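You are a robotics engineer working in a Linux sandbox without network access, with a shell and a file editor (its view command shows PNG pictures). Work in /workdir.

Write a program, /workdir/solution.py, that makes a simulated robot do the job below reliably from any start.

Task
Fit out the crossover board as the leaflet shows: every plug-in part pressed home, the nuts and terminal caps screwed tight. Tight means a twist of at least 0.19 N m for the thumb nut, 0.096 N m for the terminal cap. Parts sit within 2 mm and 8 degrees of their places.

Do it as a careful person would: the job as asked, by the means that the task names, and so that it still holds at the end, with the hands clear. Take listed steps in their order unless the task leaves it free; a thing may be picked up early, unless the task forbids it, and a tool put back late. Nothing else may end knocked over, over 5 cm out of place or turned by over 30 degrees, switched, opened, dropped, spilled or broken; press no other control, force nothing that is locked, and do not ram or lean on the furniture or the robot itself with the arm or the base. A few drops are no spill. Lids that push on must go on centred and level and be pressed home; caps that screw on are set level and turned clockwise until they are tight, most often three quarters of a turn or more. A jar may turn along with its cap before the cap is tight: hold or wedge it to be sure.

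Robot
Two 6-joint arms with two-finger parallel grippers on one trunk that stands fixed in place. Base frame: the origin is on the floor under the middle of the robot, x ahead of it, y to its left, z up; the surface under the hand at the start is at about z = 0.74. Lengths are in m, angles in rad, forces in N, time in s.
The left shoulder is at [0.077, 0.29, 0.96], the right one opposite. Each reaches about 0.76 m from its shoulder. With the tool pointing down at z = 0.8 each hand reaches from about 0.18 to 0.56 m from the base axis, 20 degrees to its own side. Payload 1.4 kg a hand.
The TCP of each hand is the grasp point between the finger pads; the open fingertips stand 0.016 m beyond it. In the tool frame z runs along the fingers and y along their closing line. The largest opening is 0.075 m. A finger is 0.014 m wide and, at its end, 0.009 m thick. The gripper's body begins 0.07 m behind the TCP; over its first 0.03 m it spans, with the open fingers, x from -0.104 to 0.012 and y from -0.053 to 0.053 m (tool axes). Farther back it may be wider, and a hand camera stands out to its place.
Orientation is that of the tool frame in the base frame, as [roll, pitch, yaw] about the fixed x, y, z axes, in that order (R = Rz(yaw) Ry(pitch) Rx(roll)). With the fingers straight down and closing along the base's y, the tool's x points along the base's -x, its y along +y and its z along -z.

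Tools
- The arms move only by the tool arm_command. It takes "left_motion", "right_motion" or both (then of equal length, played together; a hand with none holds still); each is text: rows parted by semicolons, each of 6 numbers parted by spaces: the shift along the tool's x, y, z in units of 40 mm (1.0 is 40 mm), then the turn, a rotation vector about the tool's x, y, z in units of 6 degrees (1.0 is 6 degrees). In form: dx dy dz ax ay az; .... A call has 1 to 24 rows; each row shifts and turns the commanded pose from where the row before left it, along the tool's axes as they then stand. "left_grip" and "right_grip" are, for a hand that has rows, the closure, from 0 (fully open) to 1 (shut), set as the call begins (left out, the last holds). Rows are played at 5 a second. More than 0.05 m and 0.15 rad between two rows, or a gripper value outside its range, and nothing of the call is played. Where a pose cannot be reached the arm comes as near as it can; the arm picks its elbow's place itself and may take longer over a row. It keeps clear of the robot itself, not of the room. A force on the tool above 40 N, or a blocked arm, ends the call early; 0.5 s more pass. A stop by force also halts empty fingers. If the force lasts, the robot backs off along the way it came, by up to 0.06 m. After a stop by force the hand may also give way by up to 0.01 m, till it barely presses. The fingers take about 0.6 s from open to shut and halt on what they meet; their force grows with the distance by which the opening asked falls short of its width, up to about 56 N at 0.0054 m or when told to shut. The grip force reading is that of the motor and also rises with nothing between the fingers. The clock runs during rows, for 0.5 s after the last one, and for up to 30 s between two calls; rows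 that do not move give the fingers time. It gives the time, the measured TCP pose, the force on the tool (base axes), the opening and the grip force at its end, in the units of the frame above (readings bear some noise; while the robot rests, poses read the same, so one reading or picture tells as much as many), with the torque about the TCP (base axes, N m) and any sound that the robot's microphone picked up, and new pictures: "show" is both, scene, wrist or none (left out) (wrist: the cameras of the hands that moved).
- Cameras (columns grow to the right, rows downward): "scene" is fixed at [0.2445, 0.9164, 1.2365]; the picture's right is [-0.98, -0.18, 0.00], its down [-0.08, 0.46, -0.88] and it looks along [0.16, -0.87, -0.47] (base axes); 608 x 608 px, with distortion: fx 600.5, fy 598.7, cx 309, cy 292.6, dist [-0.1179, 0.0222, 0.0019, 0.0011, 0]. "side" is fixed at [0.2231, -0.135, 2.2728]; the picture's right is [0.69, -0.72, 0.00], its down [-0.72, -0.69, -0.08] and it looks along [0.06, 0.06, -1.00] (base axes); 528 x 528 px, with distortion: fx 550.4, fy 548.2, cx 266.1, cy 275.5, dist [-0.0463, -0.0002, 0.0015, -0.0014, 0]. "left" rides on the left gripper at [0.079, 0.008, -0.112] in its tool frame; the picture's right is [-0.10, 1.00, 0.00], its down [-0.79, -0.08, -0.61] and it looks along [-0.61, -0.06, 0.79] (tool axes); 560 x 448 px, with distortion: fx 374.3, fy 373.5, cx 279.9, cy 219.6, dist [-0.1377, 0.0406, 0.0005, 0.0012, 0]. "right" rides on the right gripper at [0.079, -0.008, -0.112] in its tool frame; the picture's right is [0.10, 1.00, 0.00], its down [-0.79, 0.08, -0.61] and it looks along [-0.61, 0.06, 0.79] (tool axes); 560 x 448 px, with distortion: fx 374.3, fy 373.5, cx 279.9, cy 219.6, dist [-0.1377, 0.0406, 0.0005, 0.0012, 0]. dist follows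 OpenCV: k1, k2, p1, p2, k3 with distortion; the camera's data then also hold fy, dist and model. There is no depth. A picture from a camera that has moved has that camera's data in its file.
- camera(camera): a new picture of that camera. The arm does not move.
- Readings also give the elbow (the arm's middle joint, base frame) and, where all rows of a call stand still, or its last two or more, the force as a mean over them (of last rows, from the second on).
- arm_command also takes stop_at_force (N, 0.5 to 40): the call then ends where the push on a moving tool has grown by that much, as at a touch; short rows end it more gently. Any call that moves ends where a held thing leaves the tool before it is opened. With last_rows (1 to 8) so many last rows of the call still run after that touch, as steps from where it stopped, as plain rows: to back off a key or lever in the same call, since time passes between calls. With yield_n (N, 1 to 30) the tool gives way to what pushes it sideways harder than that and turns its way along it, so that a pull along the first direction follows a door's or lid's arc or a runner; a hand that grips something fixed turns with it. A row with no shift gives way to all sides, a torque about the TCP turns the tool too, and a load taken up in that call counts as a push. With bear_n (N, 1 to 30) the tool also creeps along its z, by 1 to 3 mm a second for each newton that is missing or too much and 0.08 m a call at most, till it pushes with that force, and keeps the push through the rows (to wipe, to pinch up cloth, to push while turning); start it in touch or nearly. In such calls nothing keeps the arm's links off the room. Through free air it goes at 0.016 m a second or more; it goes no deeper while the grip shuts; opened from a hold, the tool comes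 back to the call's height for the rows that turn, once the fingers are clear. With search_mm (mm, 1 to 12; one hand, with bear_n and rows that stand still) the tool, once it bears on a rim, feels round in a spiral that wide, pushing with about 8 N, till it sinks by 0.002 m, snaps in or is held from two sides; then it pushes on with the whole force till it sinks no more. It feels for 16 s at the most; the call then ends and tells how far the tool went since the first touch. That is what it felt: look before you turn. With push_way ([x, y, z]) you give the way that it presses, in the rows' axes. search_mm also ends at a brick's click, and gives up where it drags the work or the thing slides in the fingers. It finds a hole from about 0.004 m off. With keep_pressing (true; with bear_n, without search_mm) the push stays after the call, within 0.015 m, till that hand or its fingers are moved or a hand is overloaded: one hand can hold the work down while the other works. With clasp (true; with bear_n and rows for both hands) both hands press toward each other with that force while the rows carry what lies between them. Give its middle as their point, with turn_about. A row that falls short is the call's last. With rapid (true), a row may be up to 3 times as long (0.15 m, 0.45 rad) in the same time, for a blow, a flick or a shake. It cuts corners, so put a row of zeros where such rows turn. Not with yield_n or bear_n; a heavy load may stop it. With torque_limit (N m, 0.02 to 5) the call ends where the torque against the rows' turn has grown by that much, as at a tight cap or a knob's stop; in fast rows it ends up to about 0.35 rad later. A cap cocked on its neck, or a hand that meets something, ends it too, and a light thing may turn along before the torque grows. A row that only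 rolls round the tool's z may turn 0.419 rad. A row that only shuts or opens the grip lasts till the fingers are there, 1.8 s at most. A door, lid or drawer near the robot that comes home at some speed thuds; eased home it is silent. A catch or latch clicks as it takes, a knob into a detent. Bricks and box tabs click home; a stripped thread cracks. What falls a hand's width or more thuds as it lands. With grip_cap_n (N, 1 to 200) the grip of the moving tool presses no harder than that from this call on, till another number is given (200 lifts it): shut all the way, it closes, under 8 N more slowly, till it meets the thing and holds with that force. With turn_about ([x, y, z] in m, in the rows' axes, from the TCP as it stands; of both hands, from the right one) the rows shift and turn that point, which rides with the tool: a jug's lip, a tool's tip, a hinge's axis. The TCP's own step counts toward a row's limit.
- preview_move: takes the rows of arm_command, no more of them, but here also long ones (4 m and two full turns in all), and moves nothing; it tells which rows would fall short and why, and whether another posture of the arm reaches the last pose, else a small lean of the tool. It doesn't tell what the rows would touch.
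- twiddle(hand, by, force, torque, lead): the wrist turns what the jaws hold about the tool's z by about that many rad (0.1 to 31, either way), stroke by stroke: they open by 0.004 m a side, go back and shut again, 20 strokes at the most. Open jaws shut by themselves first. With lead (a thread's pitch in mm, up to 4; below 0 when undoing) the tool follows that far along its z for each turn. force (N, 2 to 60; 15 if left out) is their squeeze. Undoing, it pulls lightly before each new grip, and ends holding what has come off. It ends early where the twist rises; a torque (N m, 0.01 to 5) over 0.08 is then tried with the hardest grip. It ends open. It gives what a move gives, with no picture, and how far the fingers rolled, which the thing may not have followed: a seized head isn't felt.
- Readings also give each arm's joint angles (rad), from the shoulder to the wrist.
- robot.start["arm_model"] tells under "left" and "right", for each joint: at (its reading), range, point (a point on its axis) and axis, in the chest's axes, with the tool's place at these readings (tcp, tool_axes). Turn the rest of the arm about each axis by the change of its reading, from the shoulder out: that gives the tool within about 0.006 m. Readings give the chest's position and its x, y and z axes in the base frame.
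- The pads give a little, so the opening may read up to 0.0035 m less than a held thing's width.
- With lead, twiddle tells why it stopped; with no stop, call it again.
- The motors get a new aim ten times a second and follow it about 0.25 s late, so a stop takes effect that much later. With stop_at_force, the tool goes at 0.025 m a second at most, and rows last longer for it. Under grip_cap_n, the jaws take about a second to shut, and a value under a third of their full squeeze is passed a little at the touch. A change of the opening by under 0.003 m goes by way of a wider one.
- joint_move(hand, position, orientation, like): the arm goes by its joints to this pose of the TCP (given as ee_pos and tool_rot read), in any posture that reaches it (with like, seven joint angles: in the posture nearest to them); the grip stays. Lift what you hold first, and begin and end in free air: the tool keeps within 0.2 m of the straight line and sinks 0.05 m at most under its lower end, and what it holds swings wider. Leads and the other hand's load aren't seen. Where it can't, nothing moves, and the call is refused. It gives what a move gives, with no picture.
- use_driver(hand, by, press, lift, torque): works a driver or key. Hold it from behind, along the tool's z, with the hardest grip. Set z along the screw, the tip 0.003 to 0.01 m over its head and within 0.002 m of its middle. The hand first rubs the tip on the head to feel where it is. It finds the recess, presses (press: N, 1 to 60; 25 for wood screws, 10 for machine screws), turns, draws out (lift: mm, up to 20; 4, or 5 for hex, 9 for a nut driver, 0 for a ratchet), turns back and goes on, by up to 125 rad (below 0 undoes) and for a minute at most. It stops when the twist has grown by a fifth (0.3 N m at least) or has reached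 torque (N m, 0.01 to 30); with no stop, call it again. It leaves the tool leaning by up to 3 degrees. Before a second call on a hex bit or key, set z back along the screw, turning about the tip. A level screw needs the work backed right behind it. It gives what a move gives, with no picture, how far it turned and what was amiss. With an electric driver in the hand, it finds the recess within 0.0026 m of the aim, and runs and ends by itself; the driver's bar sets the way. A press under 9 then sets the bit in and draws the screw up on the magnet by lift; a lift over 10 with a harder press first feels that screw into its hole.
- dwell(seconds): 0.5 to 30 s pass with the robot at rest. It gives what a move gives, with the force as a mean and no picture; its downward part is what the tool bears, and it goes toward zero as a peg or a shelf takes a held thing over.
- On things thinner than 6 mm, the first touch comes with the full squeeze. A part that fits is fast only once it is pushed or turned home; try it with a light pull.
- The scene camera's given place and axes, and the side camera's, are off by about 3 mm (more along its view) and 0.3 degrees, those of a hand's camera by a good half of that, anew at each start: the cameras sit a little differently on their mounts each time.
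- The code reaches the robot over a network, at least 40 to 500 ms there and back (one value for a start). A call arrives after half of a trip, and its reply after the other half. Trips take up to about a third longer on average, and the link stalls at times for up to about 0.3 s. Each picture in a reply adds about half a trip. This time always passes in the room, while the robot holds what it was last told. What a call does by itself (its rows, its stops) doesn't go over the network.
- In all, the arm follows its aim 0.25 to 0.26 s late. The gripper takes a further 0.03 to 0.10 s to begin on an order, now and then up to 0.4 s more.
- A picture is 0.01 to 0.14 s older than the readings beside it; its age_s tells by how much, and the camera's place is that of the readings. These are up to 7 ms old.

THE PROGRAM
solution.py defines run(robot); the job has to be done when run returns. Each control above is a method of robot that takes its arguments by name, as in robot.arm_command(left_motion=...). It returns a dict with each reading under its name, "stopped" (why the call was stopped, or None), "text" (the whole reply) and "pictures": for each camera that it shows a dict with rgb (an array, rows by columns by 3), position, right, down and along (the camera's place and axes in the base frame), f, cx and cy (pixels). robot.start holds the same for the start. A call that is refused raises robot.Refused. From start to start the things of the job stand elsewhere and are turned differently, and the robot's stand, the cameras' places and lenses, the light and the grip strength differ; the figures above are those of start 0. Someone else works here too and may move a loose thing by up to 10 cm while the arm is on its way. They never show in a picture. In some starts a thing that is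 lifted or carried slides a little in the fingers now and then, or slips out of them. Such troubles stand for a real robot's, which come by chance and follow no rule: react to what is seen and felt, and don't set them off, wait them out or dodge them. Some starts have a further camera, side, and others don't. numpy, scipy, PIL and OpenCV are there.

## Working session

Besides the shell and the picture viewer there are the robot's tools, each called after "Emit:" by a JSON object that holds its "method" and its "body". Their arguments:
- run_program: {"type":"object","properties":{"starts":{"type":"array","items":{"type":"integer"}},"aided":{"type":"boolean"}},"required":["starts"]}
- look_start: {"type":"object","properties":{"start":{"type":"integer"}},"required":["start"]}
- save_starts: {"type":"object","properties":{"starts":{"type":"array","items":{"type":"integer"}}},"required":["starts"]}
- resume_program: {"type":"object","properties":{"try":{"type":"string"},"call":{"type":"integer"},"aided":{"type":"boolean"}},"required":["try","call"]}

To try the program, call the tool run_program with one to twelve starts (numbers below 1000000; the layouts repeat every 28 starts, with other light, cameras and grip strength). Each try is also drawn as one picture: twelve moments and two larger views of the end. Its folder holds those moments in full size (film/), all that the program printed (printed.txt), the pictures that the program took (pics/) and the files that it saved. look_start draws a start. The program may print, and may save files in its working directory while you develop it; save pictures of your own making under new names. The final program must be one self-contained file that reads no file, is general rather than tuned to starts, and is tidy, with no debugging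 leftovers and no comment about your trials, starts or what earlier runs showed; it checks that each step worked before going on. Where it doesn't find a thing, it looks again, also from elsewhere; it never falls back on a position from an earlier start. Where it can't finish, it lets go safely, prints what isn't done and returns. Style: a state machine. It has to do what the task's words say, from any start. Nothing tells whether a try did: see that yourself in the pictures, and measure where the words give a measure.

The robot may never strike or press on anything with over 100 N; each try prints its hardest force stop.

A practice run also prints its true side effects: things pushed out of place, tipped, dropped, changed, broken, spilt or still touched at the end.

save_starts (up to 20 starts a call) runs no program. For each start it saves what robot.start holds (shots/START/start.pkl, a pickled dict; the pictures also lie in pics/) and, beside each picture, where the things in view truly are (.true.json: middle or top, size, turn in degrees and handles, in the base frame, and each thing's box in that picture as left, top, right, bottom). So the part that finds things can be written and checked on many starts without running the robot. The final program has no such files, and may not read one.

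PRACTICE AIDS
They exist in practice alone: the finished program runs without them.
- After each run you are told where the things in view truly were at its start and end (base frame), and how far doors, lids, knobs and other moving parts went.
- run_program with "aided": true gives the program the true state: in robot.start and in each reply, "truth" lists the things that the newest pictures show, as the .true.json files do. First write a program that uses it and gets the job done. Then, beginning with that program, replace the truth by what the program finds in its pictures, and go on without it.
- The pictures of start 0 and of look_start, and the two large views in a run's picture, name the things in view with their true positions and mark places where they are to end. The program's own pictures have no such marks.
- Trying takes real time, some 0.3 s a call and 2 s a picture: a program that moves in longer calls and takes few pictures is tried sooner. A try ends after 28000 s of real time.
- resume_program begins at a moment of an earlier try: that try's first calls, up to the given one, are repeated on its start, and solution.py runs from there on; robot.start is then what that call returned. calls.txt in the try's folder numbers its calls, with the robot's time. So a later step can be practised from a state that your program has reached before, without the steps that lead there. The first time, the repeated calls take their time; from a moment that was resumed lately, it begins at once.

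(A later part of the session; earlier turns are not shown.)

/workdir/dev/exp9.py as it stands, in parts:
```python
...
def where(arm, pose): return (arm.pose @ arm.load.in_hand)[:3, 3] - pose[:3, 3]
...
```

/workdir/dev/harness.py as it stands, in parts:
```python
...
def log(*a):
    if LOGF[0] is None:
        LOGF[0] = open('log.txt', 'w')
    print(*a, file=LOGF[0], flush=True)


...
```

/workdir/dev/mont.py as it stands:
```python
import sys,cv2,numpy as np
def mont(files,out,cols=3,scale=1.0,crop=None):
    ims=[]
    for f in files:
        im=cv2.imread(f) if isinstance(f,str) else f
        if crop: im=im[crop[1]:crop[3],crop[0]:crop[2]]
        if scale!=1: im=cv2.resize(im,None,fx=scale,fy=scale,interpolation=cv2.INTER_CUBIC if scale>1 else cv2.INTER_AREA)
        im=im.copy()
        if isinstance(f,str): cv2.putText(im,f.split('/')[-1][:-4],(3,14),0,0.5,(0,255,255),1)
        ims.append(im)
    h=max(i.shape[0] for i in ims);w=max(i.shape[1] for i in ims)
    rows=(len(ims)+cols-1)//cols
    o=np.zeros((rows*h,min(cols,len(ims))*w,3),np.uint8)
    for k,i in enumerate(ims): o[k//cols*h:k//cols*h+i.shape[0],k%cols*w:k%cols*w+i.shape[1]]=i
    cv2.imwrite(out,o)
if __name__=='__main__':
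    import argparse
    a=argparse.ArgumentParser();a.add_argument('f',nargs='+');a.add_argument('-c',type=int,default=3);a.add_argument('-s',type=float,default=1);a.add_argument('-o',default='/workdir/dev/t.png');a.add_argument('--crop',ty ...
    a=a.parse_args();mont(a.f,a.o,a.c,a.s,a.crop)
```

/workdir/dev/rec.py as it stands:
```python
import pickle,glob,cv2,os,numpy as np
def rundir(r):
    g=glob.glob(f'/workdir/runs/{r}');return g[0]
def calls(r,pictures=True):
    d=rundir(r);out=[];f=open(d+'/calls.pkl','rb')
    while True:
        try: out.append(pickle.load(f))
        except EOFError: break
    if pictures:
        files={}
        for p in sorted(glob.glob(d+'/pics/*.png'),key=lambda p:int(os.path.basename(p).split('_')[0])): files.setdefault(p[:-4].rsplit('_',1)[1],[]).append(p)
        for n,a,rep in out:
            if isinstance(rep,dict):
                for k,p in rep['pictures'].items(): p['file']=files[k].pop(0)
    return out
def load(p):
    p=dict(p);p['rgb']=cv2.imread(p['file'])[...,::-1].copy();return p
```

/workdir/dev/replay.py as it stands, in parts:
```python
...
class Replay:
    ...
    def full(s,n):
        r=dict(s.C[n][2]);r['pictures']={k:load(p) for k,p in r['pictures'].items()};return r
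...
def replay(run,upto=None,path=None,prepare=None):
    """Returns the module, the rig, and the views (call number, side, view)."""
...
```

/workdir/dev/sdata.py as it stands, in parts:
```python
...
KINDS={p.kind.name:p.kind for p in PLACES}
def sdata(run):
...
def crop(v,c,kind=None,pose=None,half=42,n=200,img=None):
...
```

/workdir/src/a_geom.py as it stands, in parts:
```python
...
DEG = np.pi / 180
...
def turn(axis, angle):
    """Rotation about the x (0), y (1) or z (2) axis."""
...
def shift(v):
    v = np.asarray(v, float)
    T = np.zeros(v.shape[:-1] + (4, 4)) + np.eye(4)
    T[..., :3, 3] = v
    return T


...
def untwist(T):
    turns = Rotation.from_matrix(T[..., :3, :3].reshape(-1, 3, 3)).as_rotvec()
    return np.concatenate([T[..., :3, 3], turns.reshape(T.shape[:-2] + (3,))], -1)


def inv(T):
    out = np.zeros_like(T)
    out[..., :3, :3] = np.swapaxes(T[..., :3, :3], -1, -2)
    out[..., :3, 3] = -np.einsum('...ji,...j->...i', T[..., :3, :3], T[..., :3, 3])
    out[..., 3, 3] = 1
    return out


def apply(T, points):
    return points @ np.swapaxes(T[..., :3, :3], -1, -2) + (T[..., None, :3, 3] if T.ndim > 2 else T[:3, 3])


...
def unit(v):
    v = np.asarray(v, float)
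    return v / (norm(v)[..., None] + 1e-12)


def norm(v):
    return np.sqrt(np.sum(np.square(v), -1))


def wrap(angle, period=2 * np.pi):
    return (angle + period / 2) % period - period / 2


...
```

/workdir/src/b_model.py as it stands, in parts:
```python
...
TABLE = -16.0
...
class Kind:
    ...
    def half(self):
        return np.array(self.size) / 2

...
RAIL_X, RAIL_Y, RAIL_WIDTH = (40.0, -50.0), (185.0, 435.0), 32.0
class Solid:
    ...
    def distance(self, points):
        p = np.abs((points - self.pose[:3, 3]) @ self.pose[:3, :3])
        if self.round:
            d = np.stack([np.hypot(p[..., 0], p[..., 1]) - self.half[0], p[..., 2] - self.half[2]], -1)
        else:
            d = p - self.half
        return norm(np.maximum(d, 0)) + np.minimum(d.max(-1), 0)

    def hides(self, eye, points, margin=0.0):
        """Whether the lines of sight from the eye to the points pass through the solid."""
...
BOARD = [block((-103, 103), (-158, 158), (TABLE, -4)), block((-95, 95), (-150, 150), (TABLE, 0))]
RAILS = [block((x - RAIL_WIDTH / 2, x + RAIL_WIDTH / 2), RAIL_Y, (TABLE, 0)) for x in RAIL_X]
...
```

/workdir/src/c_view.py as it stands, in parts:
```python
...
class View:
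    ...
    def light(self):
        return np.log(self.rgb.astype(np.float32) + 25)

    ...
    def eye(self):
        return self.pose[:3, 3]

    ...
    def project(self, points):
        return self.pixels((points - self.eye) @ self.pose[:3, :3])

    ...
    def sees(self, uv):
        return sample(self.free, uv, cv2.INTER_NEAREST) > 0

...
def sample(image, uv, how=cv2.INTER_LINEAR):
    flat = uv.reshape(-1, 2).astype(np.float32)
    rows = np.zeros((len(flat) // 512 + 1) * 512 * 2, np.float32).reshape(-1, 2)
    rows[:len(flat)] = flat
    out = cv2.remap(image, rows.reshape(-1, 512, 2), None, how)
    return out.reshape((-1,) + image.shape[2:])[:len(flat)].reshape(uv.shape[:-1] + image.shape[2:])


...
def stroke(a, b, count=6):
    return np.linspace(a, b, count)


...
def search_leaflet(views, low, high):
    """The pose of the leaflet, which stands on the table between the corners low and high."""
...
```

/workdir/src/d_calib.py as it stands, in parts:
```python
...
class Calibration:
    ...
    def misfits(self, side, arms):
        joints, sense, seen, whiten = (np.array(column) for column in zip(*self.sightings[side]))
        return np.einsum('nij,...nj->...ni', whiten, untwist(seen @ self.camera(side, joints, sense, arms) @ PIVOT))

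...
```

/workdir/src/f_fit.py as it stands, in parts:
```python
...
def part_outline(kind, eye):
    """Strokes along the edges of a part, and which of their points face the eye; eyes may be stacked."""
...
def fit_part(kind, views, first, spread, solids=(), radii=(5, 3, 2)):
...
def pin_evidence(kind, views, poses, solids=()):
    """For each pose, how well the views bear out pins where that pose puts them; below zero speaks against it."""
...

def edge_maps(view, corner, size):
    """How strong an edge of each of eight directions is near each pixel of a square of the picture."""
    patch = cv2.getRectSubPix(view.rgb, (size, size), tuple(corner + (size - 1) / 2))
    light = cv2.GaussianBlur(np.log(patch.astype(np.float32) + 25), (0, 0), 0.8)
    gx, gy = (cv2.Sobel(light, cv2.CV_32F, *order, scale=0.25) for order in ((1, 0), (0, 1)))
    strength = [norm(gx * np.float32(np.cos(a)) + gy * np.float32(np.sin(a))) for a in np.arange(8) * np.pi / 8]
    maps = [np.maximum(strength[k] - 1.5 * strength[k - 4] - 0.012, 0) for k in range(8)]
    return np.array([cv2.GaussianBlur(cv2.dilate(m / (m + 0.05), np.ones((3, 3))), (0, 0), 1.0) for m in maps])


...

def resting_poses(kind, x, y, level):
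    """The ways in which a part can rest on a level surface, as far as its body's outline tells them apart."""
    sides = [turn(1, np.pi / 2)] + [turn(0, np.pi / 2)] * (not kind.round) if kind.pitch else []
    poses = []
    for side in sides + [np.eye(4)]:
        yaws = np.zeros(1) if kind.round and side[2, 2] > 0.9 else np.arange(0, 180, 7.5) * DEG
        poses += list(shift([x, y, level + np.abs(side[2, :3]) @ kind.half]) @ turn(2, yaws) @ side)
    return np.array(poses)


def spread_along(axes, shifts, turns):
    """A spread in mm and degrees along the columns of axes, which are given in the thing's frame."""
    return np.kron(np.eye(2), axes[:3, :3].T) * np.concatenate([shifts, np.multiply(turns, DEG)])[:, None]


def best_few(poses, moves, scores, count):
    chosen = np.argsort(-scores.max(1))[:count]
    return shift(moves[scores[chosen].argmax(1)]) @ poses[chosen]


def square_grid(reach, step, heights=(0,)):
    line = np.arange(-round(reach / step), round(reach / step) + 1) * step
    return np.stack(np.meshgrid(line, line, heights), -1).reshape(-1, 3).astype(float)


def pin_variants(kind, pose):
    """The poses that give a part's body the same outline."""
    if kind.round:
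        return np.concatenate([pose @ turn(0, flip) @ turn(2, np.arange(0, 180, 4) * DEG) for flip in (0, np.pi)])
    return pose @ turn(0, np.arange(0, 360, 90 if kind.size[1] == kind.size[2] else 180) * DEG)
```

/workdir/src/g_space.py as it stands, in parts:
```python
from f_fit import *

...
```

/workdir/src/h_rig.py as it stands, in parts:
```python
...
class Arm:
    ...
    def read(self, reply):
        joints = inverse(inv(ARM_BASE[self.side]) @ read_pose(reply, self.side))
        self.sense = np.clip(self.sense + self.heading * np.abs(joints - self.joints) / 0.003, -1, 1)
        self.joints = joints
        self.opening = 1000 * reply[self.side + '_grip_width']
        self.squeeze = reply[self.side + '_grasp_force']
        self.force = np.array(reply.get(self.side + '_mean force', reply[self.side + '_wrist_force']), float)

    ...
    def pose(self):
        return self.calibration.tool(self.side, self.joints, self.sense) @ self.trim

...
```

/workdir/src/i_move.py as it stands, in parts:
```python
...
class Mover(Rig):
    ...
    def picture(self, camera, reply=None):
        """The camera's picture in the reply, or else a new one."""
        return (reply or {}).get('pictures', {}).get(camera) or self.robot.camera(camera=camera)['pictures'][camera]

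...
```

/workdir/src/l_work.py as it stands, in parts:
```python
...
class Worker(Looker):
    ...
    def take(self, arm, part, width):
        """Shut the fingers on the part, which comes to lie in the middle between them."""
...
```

View /workdir/dev/t.png

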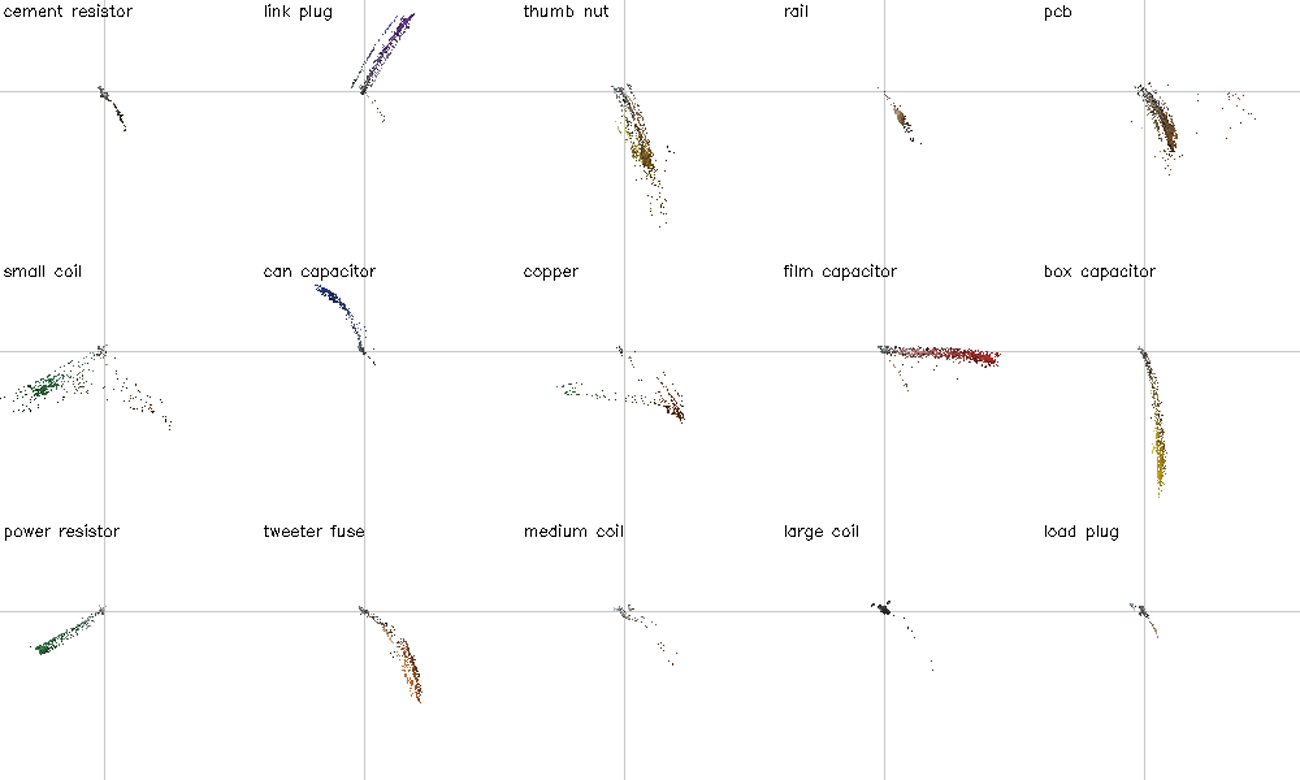

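```bash
cd /workdir/dev; cat > t31.py <<'E'
from sdata import *
runs=sorted(os.path.basename(p) for p in glob.glob('/workdir/runs/01[56]_*'))
D={};rng=np.random.default_rng(0)
for r in runs:
    views,close,truth,back,base=sdata(r)
    for v in views:
        px=v.rgb[v.free>0][::23].astype(np.float32);px=px[(np.ptp(px,axis=1)<0.16*px.max(1))&(px.max(1)<250)&(px.max(1)>80)]
        if len(px)<500: continue
        white=np.median(px,0)
        L=cv2.cvtColor(cv2.GaussianBlur(v.rgb.astype(np.float32),(0,0),0.8)/white,cv2.COLOR_RGB2HSV)
        def add(name,P):
            uv=v.project(P);s=v.sees(uv)&(unit(v.eye-P)[:,2]>0.6)
            if s.any(): D.setdefault(name,[]).append(sample(L,uv[s],cv2.INTER_NEAREST))
        for k,c,t in truth:
            if t['foot_top_z'][1]>0.775: continue
            a=rng.uniform(0,6.28,20);rad=(k.half[0]*0.6 if not k.pitch else rng.uniform(0,8,20)[:,None]);add(k.name,c+[0,0,k.half[2] if not k.pitch else k.half[0]]+rad*np.c_[np.cos(a),np.sin(a),0*a])
            if 'coil' in k.name and unit(v.eye-c)[2]<0.8: add('copper',c+unit((v.eye-c)*[1,1,0])*k.half[0]*0.9+rng.normal(0,1.5,(10,3)))
        add('rail',np.c_[rng.choice(RAIL_X,10)+rng.uniform(-15,15,10),rng.uniform(200,420,10),np.zeros(10)])
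        add('pcb',np.c_[rng.uniform(-100,100,20),rng.uniform(-155,155,20),np.zeros(20)])
for n,(name,L) in enumerate(D.items()):
    L=np.vstack(L);s=L[:,1]>0.3;hue=(L[:,0]+30)%360-30;q=[5,20,50,80,95]
    if s.mean()>0.3: print(f'{name:18}',s.mean().round(2),np.percentile(hue[s],q).round(),np.percentile(L[s,1],q),np.percentile(L[s,2],q))
    else: print(f'{name:18}',np.percentile(L[:,1],q),np.percentile(L[:,2],q))
E
python t31.py
```

```text
cement resistor    [0.01 0.02 0.04 0.06 0.1 ] [0.48 0.75 1.03 1.34 1.44]
link plug          0.49 [260. 266. 269. 270. 272.] [0.32 0.39 0.52 0.58 0.62] [0.45 0.67 0.94 1.04 1.18]
thumb nut          0.61 [37. 38. 39. 41. 45.] [0.39 0.58 0.66 0.69 0.74] [0.47 0.65 0.89 1.08 1.52]
rail               0.95 [29. 31. 32. 33. 34.] [0.32 0.37 0.4  0.44 0.57] [0.33 0.59 0.92 1.07 1.2 ]
pcb                0.81 [28. 30. 31. 32. 34.] [0.34 0.42 0.53 0.6  0.66] [0.37 0.54 0.77 0.85 0.97]
small coil         0.82 [ 27. 136. 138. 140. 145.] [0.35 0.45 0.53 0.57 0.78] [0.25 0.49 0.73 0.8  0.89]
can capacitor      0.49 [223. 224. 225. 227. 228.] [0.36 0.53 0.67 0.71 0.74] [0.51 0.59 0.77 0.94 1.12]
copper             0.83 [ 21.  22.  23.  40. 138.] [0.45 0.53 0.74 0.8  0.83] [0.4  0.47 0.59 0.78 0.98]
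film capacitor     0.73 [-3.  0.  1.  2.  3.] [0.35 0.5  0.66 0.73 0.76] [0.5  0.79 1.07 1.2  1.35]
box capacitor      0.67 [42. 44. 46. 47. 49.] [0.44 0.66 0.77 0.82 0.84] [0.61 0.84 1.21 1.35 1.43]
power resistor     0.6 [135. 138. 139. 142. 145.] [0.38 0.49 0.53 0.55 0.56] [0.34 0.53 0.76 0.87 0.95]
tweeter fuse       0.57 [20. 21. 23. 26. 28.] [0.38 0.61 0.71 0.79 0.83] [0.62 0.81 1.12 1.28 1.44]
medium coil        [0.01 0.04 0.05 0.06 0.1 ] [0.71 1.05 1.34 1.39 1.5 ]
large coil         [0.01 0.02 0.03 0.06 0.12] [0.25 0.33 0.38 0.53 0.82]
load plug          [0.02 0.03 0.07 0.13 0.32] [0.49 0.67 0.92 1.14 1.25]
```

```bash
cd /workdir; cat > src/f_paint.py <<'E'
from f_fit import *


# ------------------------------------------------- telling things by their colour

HUES = {'red': (1, 9, 0.4), 'orange': (21.5, 4.5, 0.55), 'brass': (39.5, 4, 0.5), 'yellow': (47, 5, 0.6),
        'green': (139, 20, 0.3), 'blue': (225, 12, 0.42), 'purple': (268, 16, 0.3)}
COLOURS = list(HUES) + ['white', 'grey', 'black']


def ramp(value, low, high):
    return np.clip((value - low) / (high - low), 0, 1)


def paint(view, points):
    """How much each of the points looks like each of the colours, with the table as the measure of light."""
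    pixels = view.rgb[::5, ::5][view.free[::5, ::5] > 0].astype(np.float32)
    plain = pixels[(np.ptp(pixels, axis=1) < 0.2 * pixels.max(1)) & (pixels.max(1) > 80) & (pixels.max(1) < 252)]
    table = np.median(plain, 0) if len(plain) > 300 else np.float32([170] * 3)
    hsv = cv2.cvtColor(cv2.GaussianBlur(view.rgb.astype(np.float32), (0, 0), 0.7) / table, cv2.COLOR_RGB2HSV)
    neutral = ramp(hsv[..., 1] * np.minimum(hsv[..., 2] / 0.4, 1), 0.24, 0.14)
    coarse = np.where((view.free > 0) & (neutral > 0.5), 100 * hsv[..., 2], 90)[::4, ::4].clip(1, 255).astype(np.uint8)
    fine = np.log(hsv[..., 2] + 0.1)
    detail = np.abs(fine - cv2.GaussianBlur(fine, (0, 0), 2)) * cv2.erode(neutral * view.free, np.ones((5, 5)))
    uv = view.project(points)
    hue, strength, value = np.moveaxis(sample(hsv, uv, cv2.INTER_NEAREST), -1, 0)
    relative = 100 * value / np.maximum(sample(cv2.medianBlur(coarse, 21), uv / 4), 1)
    neutral, detail = sample(neutral, uv), sample(cv2.GaussianBlur(detail, (0, 0), 2), uv)
    shares = [ramp(np.abs(wrap(hue - middle, 360)), 1.4 * width, 0.7 * width) * ramp(strength, least - 0.12, least)
              * ramp(value, 0.12, 0.25) for middle, width, least in HUES.values()]
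    shares += [neutral * ramp(relative, 1.03, 1.2), neutral * ramp(detail, 0.008, 0.025) * ramp(value, 0.3, 0.5),
               neutral * ramp(value, 0.6, 0.45) * ramp(relative, 0.8, 0.6)]
    return np.stack(shares, -1)


def colour_maps(views, grid, solids):
    """The share of each colour at each point of the grid, over the views that see it."""
    total, weights = np.zeros(grid.shape[:-1] + (len(COLOURS),), np.float32), np.zeros(grid.shape[:-1], np.float32)
    for view in views:
        way = view.eye - grid
        weight = ramp(way[..., 2] / norm(way), 0.55, 0.8) * ramp(norm(way), 520, 300) * view.sees(view.project(grid))
        for solid in solids:
            weight[weight > 0] *= ~solid.hides(view.eye, grid[weight > 0])
        seen = weight > 0
        if seen.any():
            total[seen] += weight[seen, None] * paint(view, grid[seen])
            weights += weight
    return total / (weights[..., None] + 0.1), weights
E
sed -i 's/^from f_fit import \*/from f_paint import */' src/g_space.py
cd dev; cat > t32.py <<'E'
from sdata import *
runs=sorted(os.path.basename(p) for p in glob.glob('/workdir/runs/01[56]_*'))
ims=[]
pal=np.array([(0,0,255),(0,110,255),(40,140,170),(0,255,255),(0,200,0),(255,80,0),(200,0,160),(255,255,255),(130,130,60),(255,170,255)],float)
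for r in runs:
    views,close,truth,back,base=sdata(r);t=time.time()
    grid=np.stack(np.meshgrid(np.arange(-160,290,3.),np.arange(-570,600,3.),[-5.],indexing='ij'),-1)[:,:,0]
    M,W=colour_maps(views,grid,back[1:]);print(r,time.time()-t)
    im=np.clip(M@pal+40*(W>0.3)[...,None],0,255).astype(np.uint8)[::-1,::-1];ims.append(im)
mont(ims,'t.png',2,1.8)
E
python t32.py
```

```text
015_start0 2.142425060272217
015_start13 1.5584886074066162
016_start1 1.7561497688293457
016_start10 1.8858692646026611
016_start17 1.7629783153533936
016_start20 1.8120970726013184
016_start24 1.9225878715515137
016_start27 1.7551367282867432
016_start4 1.8054323196411133
016_start51 1.6586503982543945
```

View /workdir/dev/t.png

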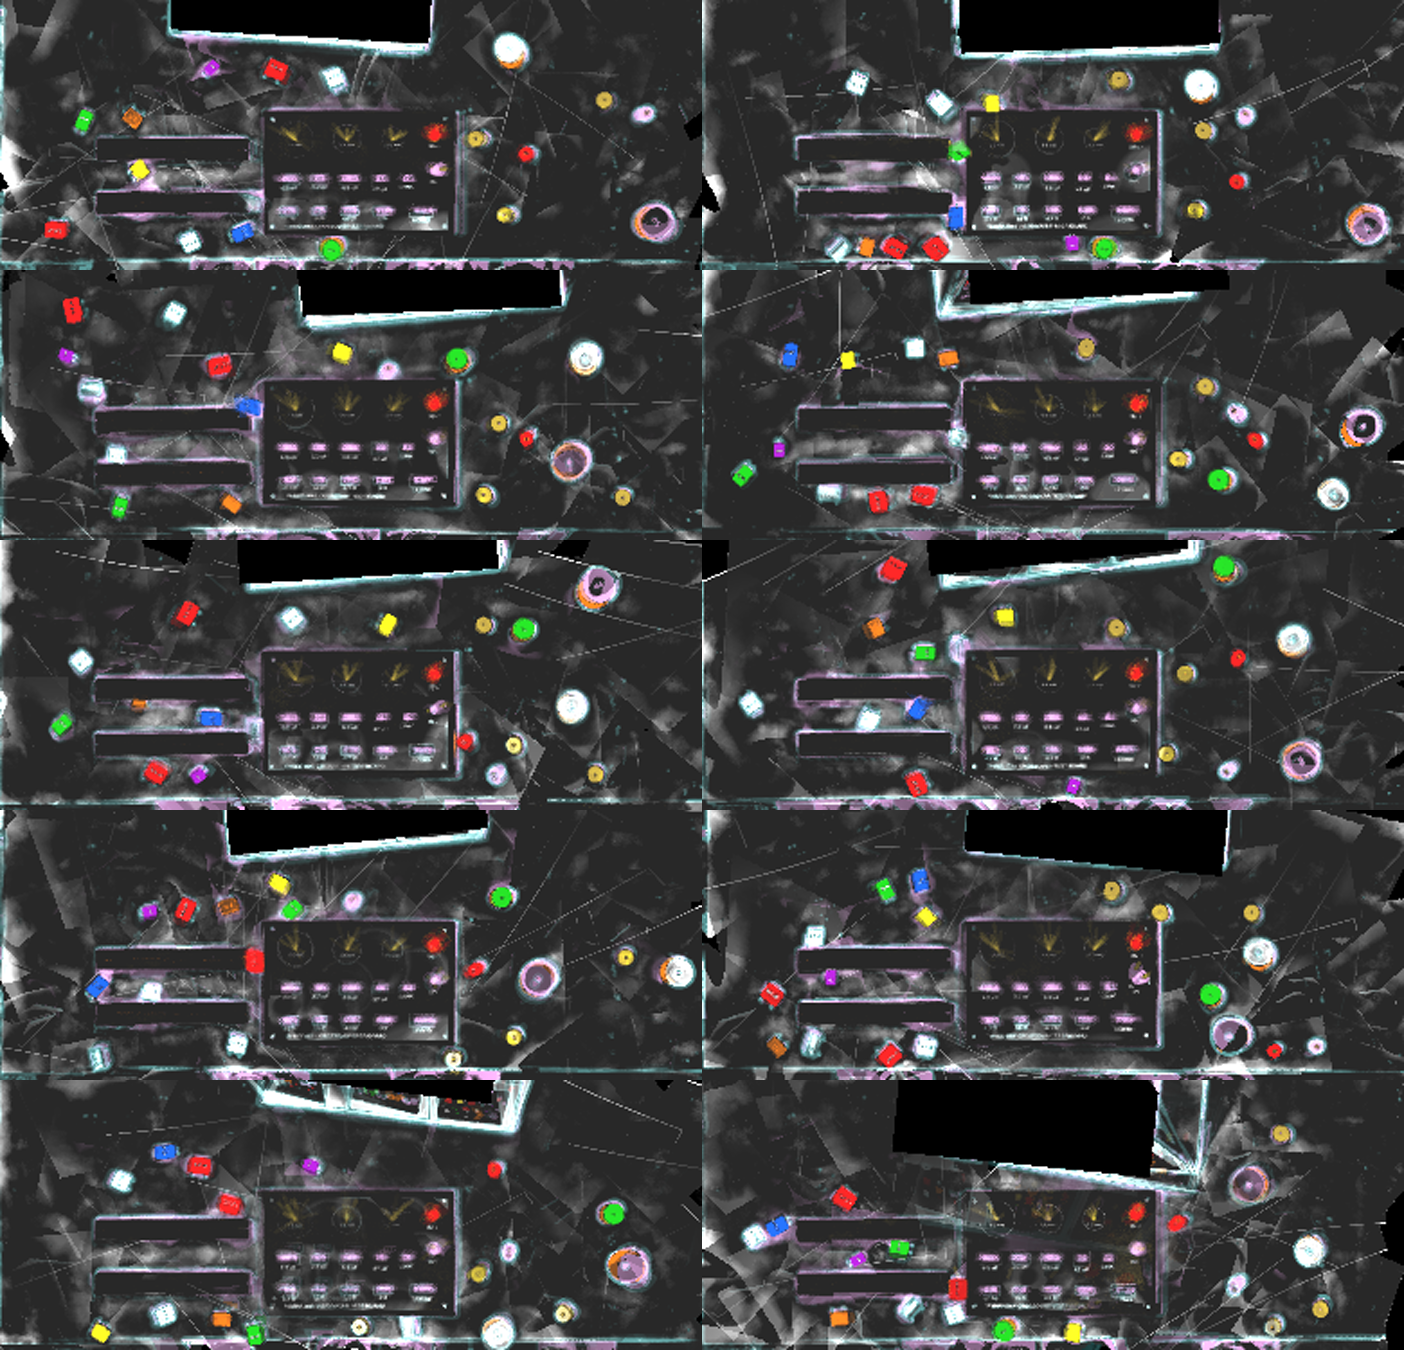

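```bash
cd /workdir/dev; cat > t33.py <<'E'
from sdata import *
runs=sorted(os.path.basename(p) for p in glob.glob('/workdir/runs/01[56]_*'))
ims=[]
for r in runs:
    views,close,truth,back,base=sdata(r);t=time.time()
    old=back[1].pose@shift([-57,0,-140])
    sheet=search_leaflet(views,(80,-280),(310,280));print(r,round(time.time()-t,1),old[:2,3],sheet[:2,3],np.degrees(np.arctan2(sheet[1,1],-sheet[0,1]))-90)
    pts=apply(sheet,np.array([(0,y,z) for y in np.linspace(-210,210,9) for z in np.linspace(0,297,7)]))
    vs=sorted(views,key=lambda v:-v.sees(v.project(pts)).sum())[:2]
    for v in vs:
        im=v.rgb[...,::-1].copy()
        for S,col in((old,(0,0,255)),(sheet,(0,255,0))):
            c=[(0,-210,0),(0,210,0),(0,210,297),(0,-210,297),(0,-210,0)]
            for p in v.project(apply(S,np.vstack([stroke(a,b,40) for a,b in zip(c,c[1:])]))):
                if abs(p).max()<900: cv2.circle(im,tuple(p.round().astype(int)),2,col,-1)
        ims.append(im)
mont(ims,'t.png',5,0.5)
E
python t33.py
```

```text
015_start0 10.1 [227.2  99.2] [227.2 103.2] 4.503999999999991
015_start13 9.6 [207.2 -48.8] [207.2 -48.8] -2.0960000000000036
016_start1 10.5 [ 219.2 -120.8] [ 219.2 -120.8] -2.0960000000000036
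016_start10 8.9 [243.2 -64.8] [231.2 -12.8] -3.416000000000011
016_start17 8.0 [227.2 -16.8] [231.2 -24.8] -2.0960000000000036
016_start20 9.7 [251.2   3.2] [239.2 -12.8] -6.056000000000012
016_start24 9.4 [235.2  -0.8] [227.2  -0.8] -3.416000000000011
016_start27 9.7 [199.2 -52.8] [215.2 -52.8] 5.823999999999998
016_start4 10.6 [275.2  -4.8] [231.2 -44.8] 9.783999999999992
016_start51 8.5 [147.2  67.2] [139.2  -0.8] 9.783999999999992
```

View /workdir/dev/t.png

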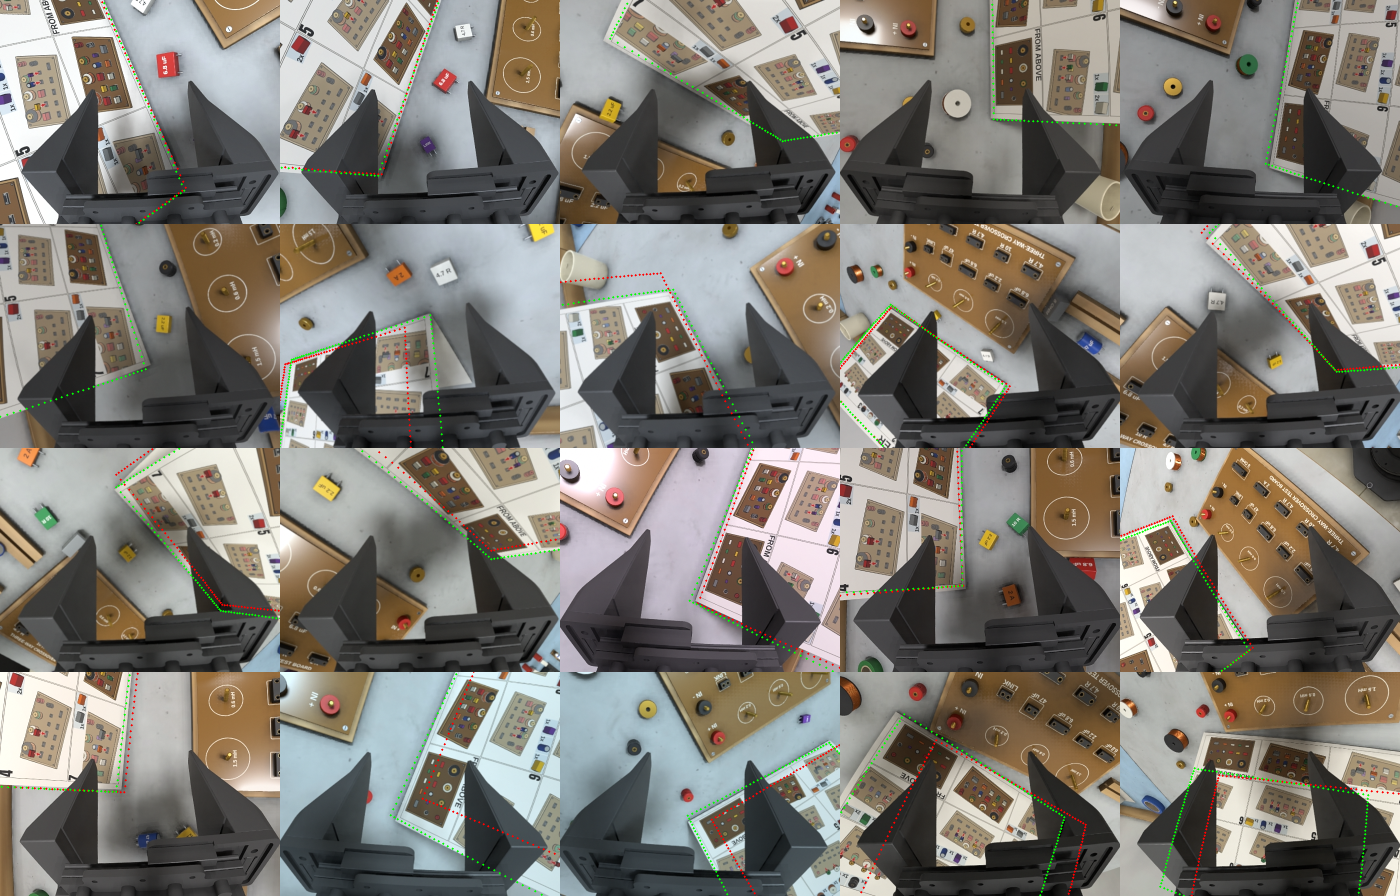

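```bash
cd /workdir/dev; python - <<'E'
from sdata import *
views,close,truth,back,base=sdata('016_start51')
pts=np.array([(x,y,30) for y in np.linspace(-210,210,9) for x in np.linspace(100,250,7)])
vs=sorted(views,key=lambda v:-v.sees(v.project(pts)).sum())[:3]
mont(['/workdir/runs/016_start51/pics/000_scene.png' if os.path.exists('/workdir/runs/016_start51/pics/000_scene.png') else sorted(glob.glob('/workdir/runs/016_start51/pics/*scene.png'))[0]]+[v.file for v in vs],'t.png',2,0.9)
E
```

```text
(no output)
```

View /workdir/dev/t.png

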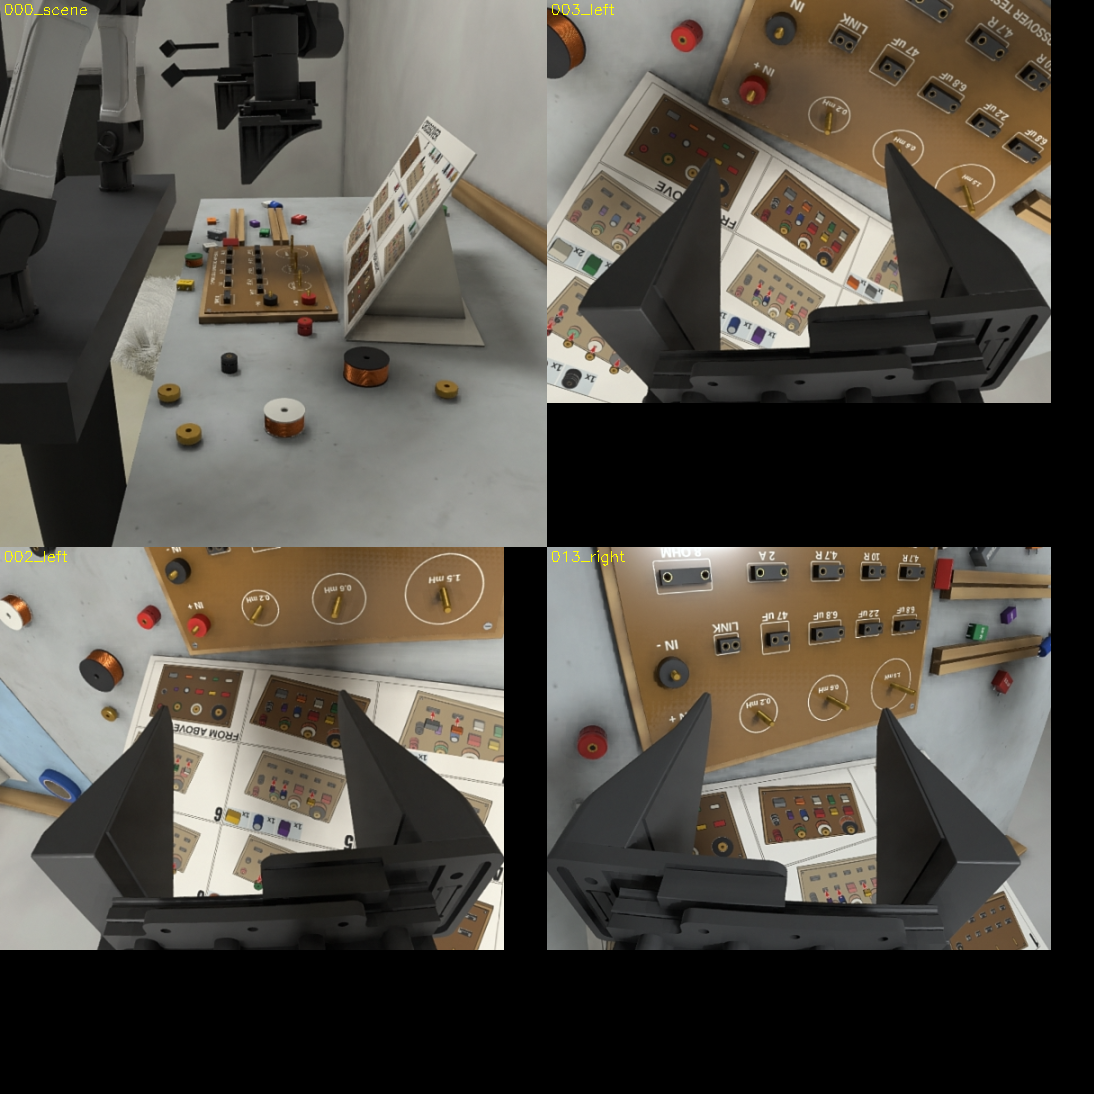

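```bash
cd /workdir/dev; cat > t34.py <<'E'
from replay import *
import numpy as np
def prep(S,R):
    tb=S.track_board
    def tb2(view,solids,spread):
        p0=view.pose;r=tb(view,solids,spread);print(R.n,'track',round(float(spread),1),None if r is None else (r[2],r[3],S.untwist(S.inv(p0@S.PIVOT)@r[0]@S.PIVOT)[:3].round(1),r[0][:3,3].round()));return r
    S.track_board=tb2
S,m,views=replay('016_start51',17,prepare=prep)
c=m.calibration
for side in S.SIDES: print(side,np.sqrt(np.mean(c.misfits(side,c.arms)**2,-1)).round(1))
print(S.untwist(S.inv(c.arms['base'])))
E
python t34.py
```

```text
2 track 8.0 (np.int64(38), 38, array([ 9.2,  3.9, -4.5]), array([-70.,  69., 295.]))
2 track 8.0 (np.int64(38), 38, array([11.1,  6.3, -2.5]), array([-71.,  68., 295.]))
2 track 8.0 (np.int64(38), 38, array([ 11.6,   0.6, -16.4]), array([-69.,  68., 296.]))
2 track 8.0 (np.int64(38), 38, array([ 9.9,  1.7, -7.5]), array([-70.,  69., 295.]))
3 track 8.0 (np.int64(69), 69, array([13. ,  6.2, -4.2]), array([ -90., -120.,  262.]))
3 track 8.0 (np.int64(69), 69, array([12.8,  8.4,  6.1]), array([ -90., -120.,  262.]))
3 track 8.0 (np.int64(69), 69, array([ 10.7,   2. , -15. ]), array([ -90., -120.,  262.]))
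3 track 8.0 (np.int64(69), 69, array([10.2, 10.7,  0.9]), array([ -90., -120.,  262.]))
4 track 7.9 (np.int64(108), 108, array([ 0.3, -0.6, -1.1]), array([-49.,  40., 195.]))
5 track 2.2 (np.int64(101), 102, array([ 0.1, -2. ,  0.2]), array([-47.,  41., 194.]))
6 track 2.5 (np.int64(54), 54, array([-0.2, -0.5,  0.8]), array([-28., -43., 191.]))
7 track 1.7 (np.int64(64), 66, array([-0.4,  0.4,  0.1]), array([-16., -37., 194.]))
8 track 1.6 (np.int64(101), 103, array([-1.4, -0.3,  0.1]), array([  1.,  11., 212.]))
10 track 8.0 (np.int64(91), 91, array([ 8.7, -9.5,  0.6]), array([ -61., -160.,  263.]))
10 track 8.0 (np.int64(91), 91, array([ 9.2, -2.8,  7. ]), array([ -61., -160.,  262.]))
10 track 8.0 (np.int64(91), 91, array([ 11.1, -17.7,  -4.9]), array([ -61., -160.,  263.]))
10 track 8.0 (np.int64(91), 91, array([ 11.5, -12.9,  -1.2]), array([ -61., -160.,  263.]))
11 track 4.5 (np.int64(88), 88, array([-0.1,  1.2, -0.2]), array([ -25., -104.,  193.]))
12 track 2.8 (np.int64(98), 99, array([-1.4, -0.6,  0.6]), array([-46., -71., 153.]))
13 track 2.2 (np.int64(112), 112, array([ 1.1, -0.6, -0.3]), array([-73., -59., 200.]))
14 track 1.7 (np.int64(81), 81, array([ 0.5, -1. ,  0.3]), array([-101.,  -17.,  157.]))
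15 track 1.9 (np.int64(59), 59, array([0.6, 0.5, 0.8]), array([-25., -76., 203.]))
left [0.8 0.7 0.4 0.6 0.5 0.6]
right [0.3 0.4 0.7 0.5 0.4 0.8]
[356.25  62.   754.69   0.     0.    -0.02]
```

```bash
cd /workdir; python - <<'E'
p='src/f_fit.py'; s=open(p).read()
a=s.index('def edge_maps'); b=s.index('def resting_poses')
s=s[:a]+'''def edge_maps(view, middle, zoom, size):
    """How strong an edge of each of eight directions is near each pixel of a scaled square of the picture."""
    span = int(size / zoom) + 1
    patch = cv2.resize(cv2.getRectSubPix(view.rgb, (span, span), tuple(middle)), (size, size), interpolation=cv2.INTER_AREA)
    light = cv2.GaussianBlur(np.log(patch.astype(np.float32) + 25), (0, 0), 0.8)
    gx, gy = (cv2.Sobel(light, cv2.CV_32F, *order, scale=0.25) for order in ((1, 0), (0, 1)))
    strength = [norm(gx * np.float32(np.cos(a)) + gy * np.float32(np.sin(a))) for a in np.arange(8) * np.pi / 8]
    maps = [np.maximum(strength[k] - 1.5 * strength[k - 4] - 0.012, 0) for k in range(8)]
    return np.array([cv2.GaussianBlur(cv2.dilate(m / (m + 0.05), np.ones((3, 3))), (0, 0), 1.0) for m in maps]), size / span


def outline_scores(kind, views, poses, moves, solids, grain=1.6):
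    """How well the part's outline meets edges in the views, for each of the poses shifted by each of the moves.

    The pictures are looked at with grain pixels to the mm at most."""
    centre = poses[:, :3, 3].mean(0)
    total, weights = np.zeros((len(poses), len(moves))), np.full(len(poses), 1e-6)
    for view in views:
        strokes, facing = part_outline(kind, apply(inv(poses), view.eye[None])[:, 0])
        points = apply(poses, strokes[:, :, [1, 4]].reshape(len(poses), -1, 3)).reshape(len(poses), -1, 2, 3)
        uv, middle, scale = view.project(points), view.project(centre), view.scale(centre)
        along = uv[:, :, 1] - uv[:, :, 0]
        weight = (facing[:, :, [1, 4]] & view.sees(uv)) * np.minimum(norm(along) / scale, 6)[..., None]
        for solid in solids:
            if solid.distance(centre) < 50:
                weight[weight > 0] *= ~solid.hides(view.eye, points[weight > 0], -2.5)
        if not weight.any() or middle[0] < -200:
            continue
        direction = np.round(np.arctan2(along[..., 0], -along[..., 1]) / (np.pi / 8)).astype(int) % 8
        steps, zoom = view.project(centre + moves) - middle, min(grain / scale, 1)
        size = 2 * int(zoom * (1.3 * scale * (norm(kind.half) + 10) + np.abs(steps).max())) + 1
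        maps, zoom = edge_maps(view, middle, zoom, size)
        cells, steps = np.round(zoom * (uv - middle)).astype(int) + size // 2, np.round(zoom * steps).astype(int) @ [1, size]
        index = ((direction[..., None] * size + cells[..., 1]) * size + cells[..., 0]).reshape(len(poses), -1)
        weight = weight.reshape(len(poses), -1).astype(np.float32)
        steps, back = np.unique(steps, return_inverse=True)
        for k in range(len(poses)):
            used = weight[k] > 0
            total[k] += (maps.take(index[k, used] + steps[:, None], mode='clip') @ weight[k, used])[back]
        weights += weight.sum(1)
    return total / (weights + 0.15 * np.median(weights))[:, None]


def leaning_poses(kind, centre):
    """Turns in all directions, as far as the body's outline tells them apart."""
    heights = (np.arange(110) + 0.5) / 110
    axes = turn(2, np.arange(110) * np.pi * (3 - np.sqrt(5))) @ turn(1, np.arccos(heights))
    rolls = turn(2, np.zeros(1) if kind.round else np.arange(0, 180, 13.9) * DEG)
    return shift(centre) @ (axes[:, None] @ rolls).reshape(-1, 4, 4)


'''+s[b:]
open(p,'w').write(s)
E
cd dev; cat > t35.py <<'E'
from sdata import *
runs=sorted(os.path.basename(p) for p in glob.glob('/workdir/runs/01[56]_*'))
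ims=[];rng=np.random.default_rng(0)
for r in runs:
    views,close,truth,back,base=sdata(r)
    for t,vs in close:
        kind=KINDS[t['name']];c=apply(base,1000*np.array(t['centre']));solids=BOARD+RAILS;t0=time.time()
        x,y=c[:2]+rng.uniform(-4,4,2)
        poses=np.concatenate([resting_poses(kind,x,y,l) for l in (TABLE,0)]);moves=square_grid(12,1.5,(-1.5,1.5))
        g=best_few(poses,moves,outline_scores(kind,vs,poses,moves,solids),5)
        p1,s1,_=max([fit_part(kind,vs,p,spread_along(inv(p),[5,5,2],[1,1,8]),solids) for p in g],key=lambda f:f[1]);t1=time.time()
        poses=leaning_poses(kind,[x,y,-2]);moves=square_grid(10,2,np.arange(-8,13,2))
        g=best_few(poses,moves,outline_scores(kind,vs,poses,moves,solids,1.0),12);t2=time.time()
        p2,s2,_=max([fit_part(kind,vs,p,spread_along(np.eye(4),[4]*3,[10]*3),solids,(6,4,3,2)) for p in g],key=lambda f:f[1])
        V=pin_variants(kind,p2);ev=pin_evidence(kind,vs,V,solids);p2=V[np.argmax(ev)]
        print(r[4:],kind.name[:6],t['tilt'],f'rest {s1:.2f} lean {s2:.2f} tilt {np.degrees(np.arccos(p2[2,2])):.0f}',p2[:3,3]-c,np.sort(ev)[[0,-2,-1]],f'{t1-t0:.1f} {t2-t1:.1f} {time.time()-t2:.1f}')
        if abs(t['tilt']-90)>2 or s2<0.6: ims+=[crop(v,c,kind,p2,n=150,half=32) for v in vs[:3]]
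mont(ims,'t.png',9)
E
python t35.py
```

```text
start0 load p 0 rest 0.82 lean 0.82 tilt 1 [-10.11  -1.3    5.41] [-4.23 -4.23  0.  ] 0.5 1.0 0.8
start0 link p 90 rest 0.66 lean 0.71 tilt 90 [-6.57 -5.7   0.91] [-5.33 -5.33  5.58] 0.4 1.0 0.9
start0 cement 90 rest 0.74 lean 0.75 tilt 90 [-7.6  -1.58  0.22] [-5.67 -3.48 10.65] 0.5 1.0 1.0
start13 power  66 rest 0.51 lean 0.77 tilt 68 [-1.19 -0.59  1.63] [-5.7  -5.7   5.88] 0.5 1.0 0.8
start13 link p 110 rest 0.56 lean 0.82 tilt 109 [-4.89  1.89 -1.25] [-3.98 -3.98 12.  ] 0.4 1.0 0.8
start13 cement 90 rest 0.54 lean 0.59 tilt 88 [-3.17  1.91  1.78] [-6.   -4.65  3.79] 0.4 0.9 0.8
start13 load p 90 rest 0.62 lean 0.64 tilt 97 [-3.81  1.86 -1.72] [-2.43 -2.43  1.54] 0.3 0.8 1.0
start1 can ca 57 rest 0.48 lean 0.66 tilt 63 [-2.58  3.83  0.1 ] [-5.97  0.77  0.84] 0.5 0.1 0.9
start1 load p 90 rest 0.62 lean 0.56 tilt 88 [ 2.33  2.02 -1.76] [-4.65 -4.65  3.69] 0.4 0.8 0.8
start1 cement 90 rest 0.66 lean 0.69 tilt 93 [-6.53  2.47 -0.02] [-5.33 -1.89 -0.5 ] 0.3 0.6 0.8
start20 can ca 53 rest 0.47 lean 0.68 tilt 58 [-2.37 -2.38  0.81] [-6.   4.2  4.3] 0.3 0.1 0.8
start20 load p 1 rest 0.64 lean 0.68 tilt 0 [-5.94 -2.06  2.77] [-4.39 -4.39  0.  ] 0.3 0.7 0.9
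start20 cement 90 rest 0.75 lean 0.79 tilt 92 [-9.91 -2.91 -1.88] [-6.   -4.67  2.89] 0.4 0.7 0.9
start20 link p 90 rest 0.77 lean 0.80 tilt 92 [-2.51 -3.03 -0.1 ] [-5.37 -5.37  5.17] 0.4 1.1 1.1
start24 film c 45 rest 0.55 lean 0.74 tilt 42 [-0.48 -0.64  2.12] [-5.64 -5.64  0.  ] 0.5 1.1 0.9
start24 cement 114 rest 0.48 lean 0.75 tilt 113 [ 4.68 -1.9  -2.3 ] [-4.9  -2.75  9.23] 0.5 1.0 0.9
start24 power  104 rest 0.63 lean 0.82 tilt 103 [ 1.06 -7.63 -1.04] [-2.58 -2.58 12.  ] 0.3 0.8 0.8
start24 link p 90 rest 0.79 lean 0.81 tilt 91 [ 3.6  -7.76 -0.52] [-5.   -5.    9.35] 0.4 0.7 1.1
start24 can ca 90 rest 0.71 lean 0.70 tilt 89 [ 5.18 -3.72 -0.61] [-4.67  8.33  8.5 ] 0.5 0.1 1.2
start27 link p 117 rest 0.54 lean 0.62 tilt 84 [13.52 -0.44  3.06] [0. 0. 0.] 0.3 1.1 0.8
start27 load p 90 rest 0.54 lean 0.50 tilt 98 [-7.16  9.08  3.68] [-4.79 -4.79 -4.07] 0.4 0.7 1.0
start27 cement 90 rest 0.50 lean 0.43 tilt 54 [-8.25 -5.63  4.15] [-4.59 -2.92 -1.67] 0.5 0.9 1.0
start4 link p 90 rest 0.85 lean 0.85 tilt 90 [-7.    6.54  0.66] [-4.67 -4.67  5.24] 0.4 0.8 0.7
start4 cement 90 rest 0.54 lean 0.60 tilt 88 [-9.99  8.64  0.17] [-5.19 -4.02  8.02] 0.4 1.0 1.0
start51 film c 49 rest 0.54 lean 0.70 tilt 50 [ 9.2  -8.72  0.62] [-4.82 -4.82 -0.82] 0.3 0.6 0.6
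start51 can ca 90 rest 0.72 lean 0.72 tilt 92 [11.33 -2.44 -3.1 ] [-5.33  7.33  7.33] 0.3 0.1 1.2
start51 link p 90 rest 0.71 lean 0.71 tilt 91 [12.94 -8.95 -0.82] [-4.22 -4.22  8.5 ] 0.5 0.9 1.0
```

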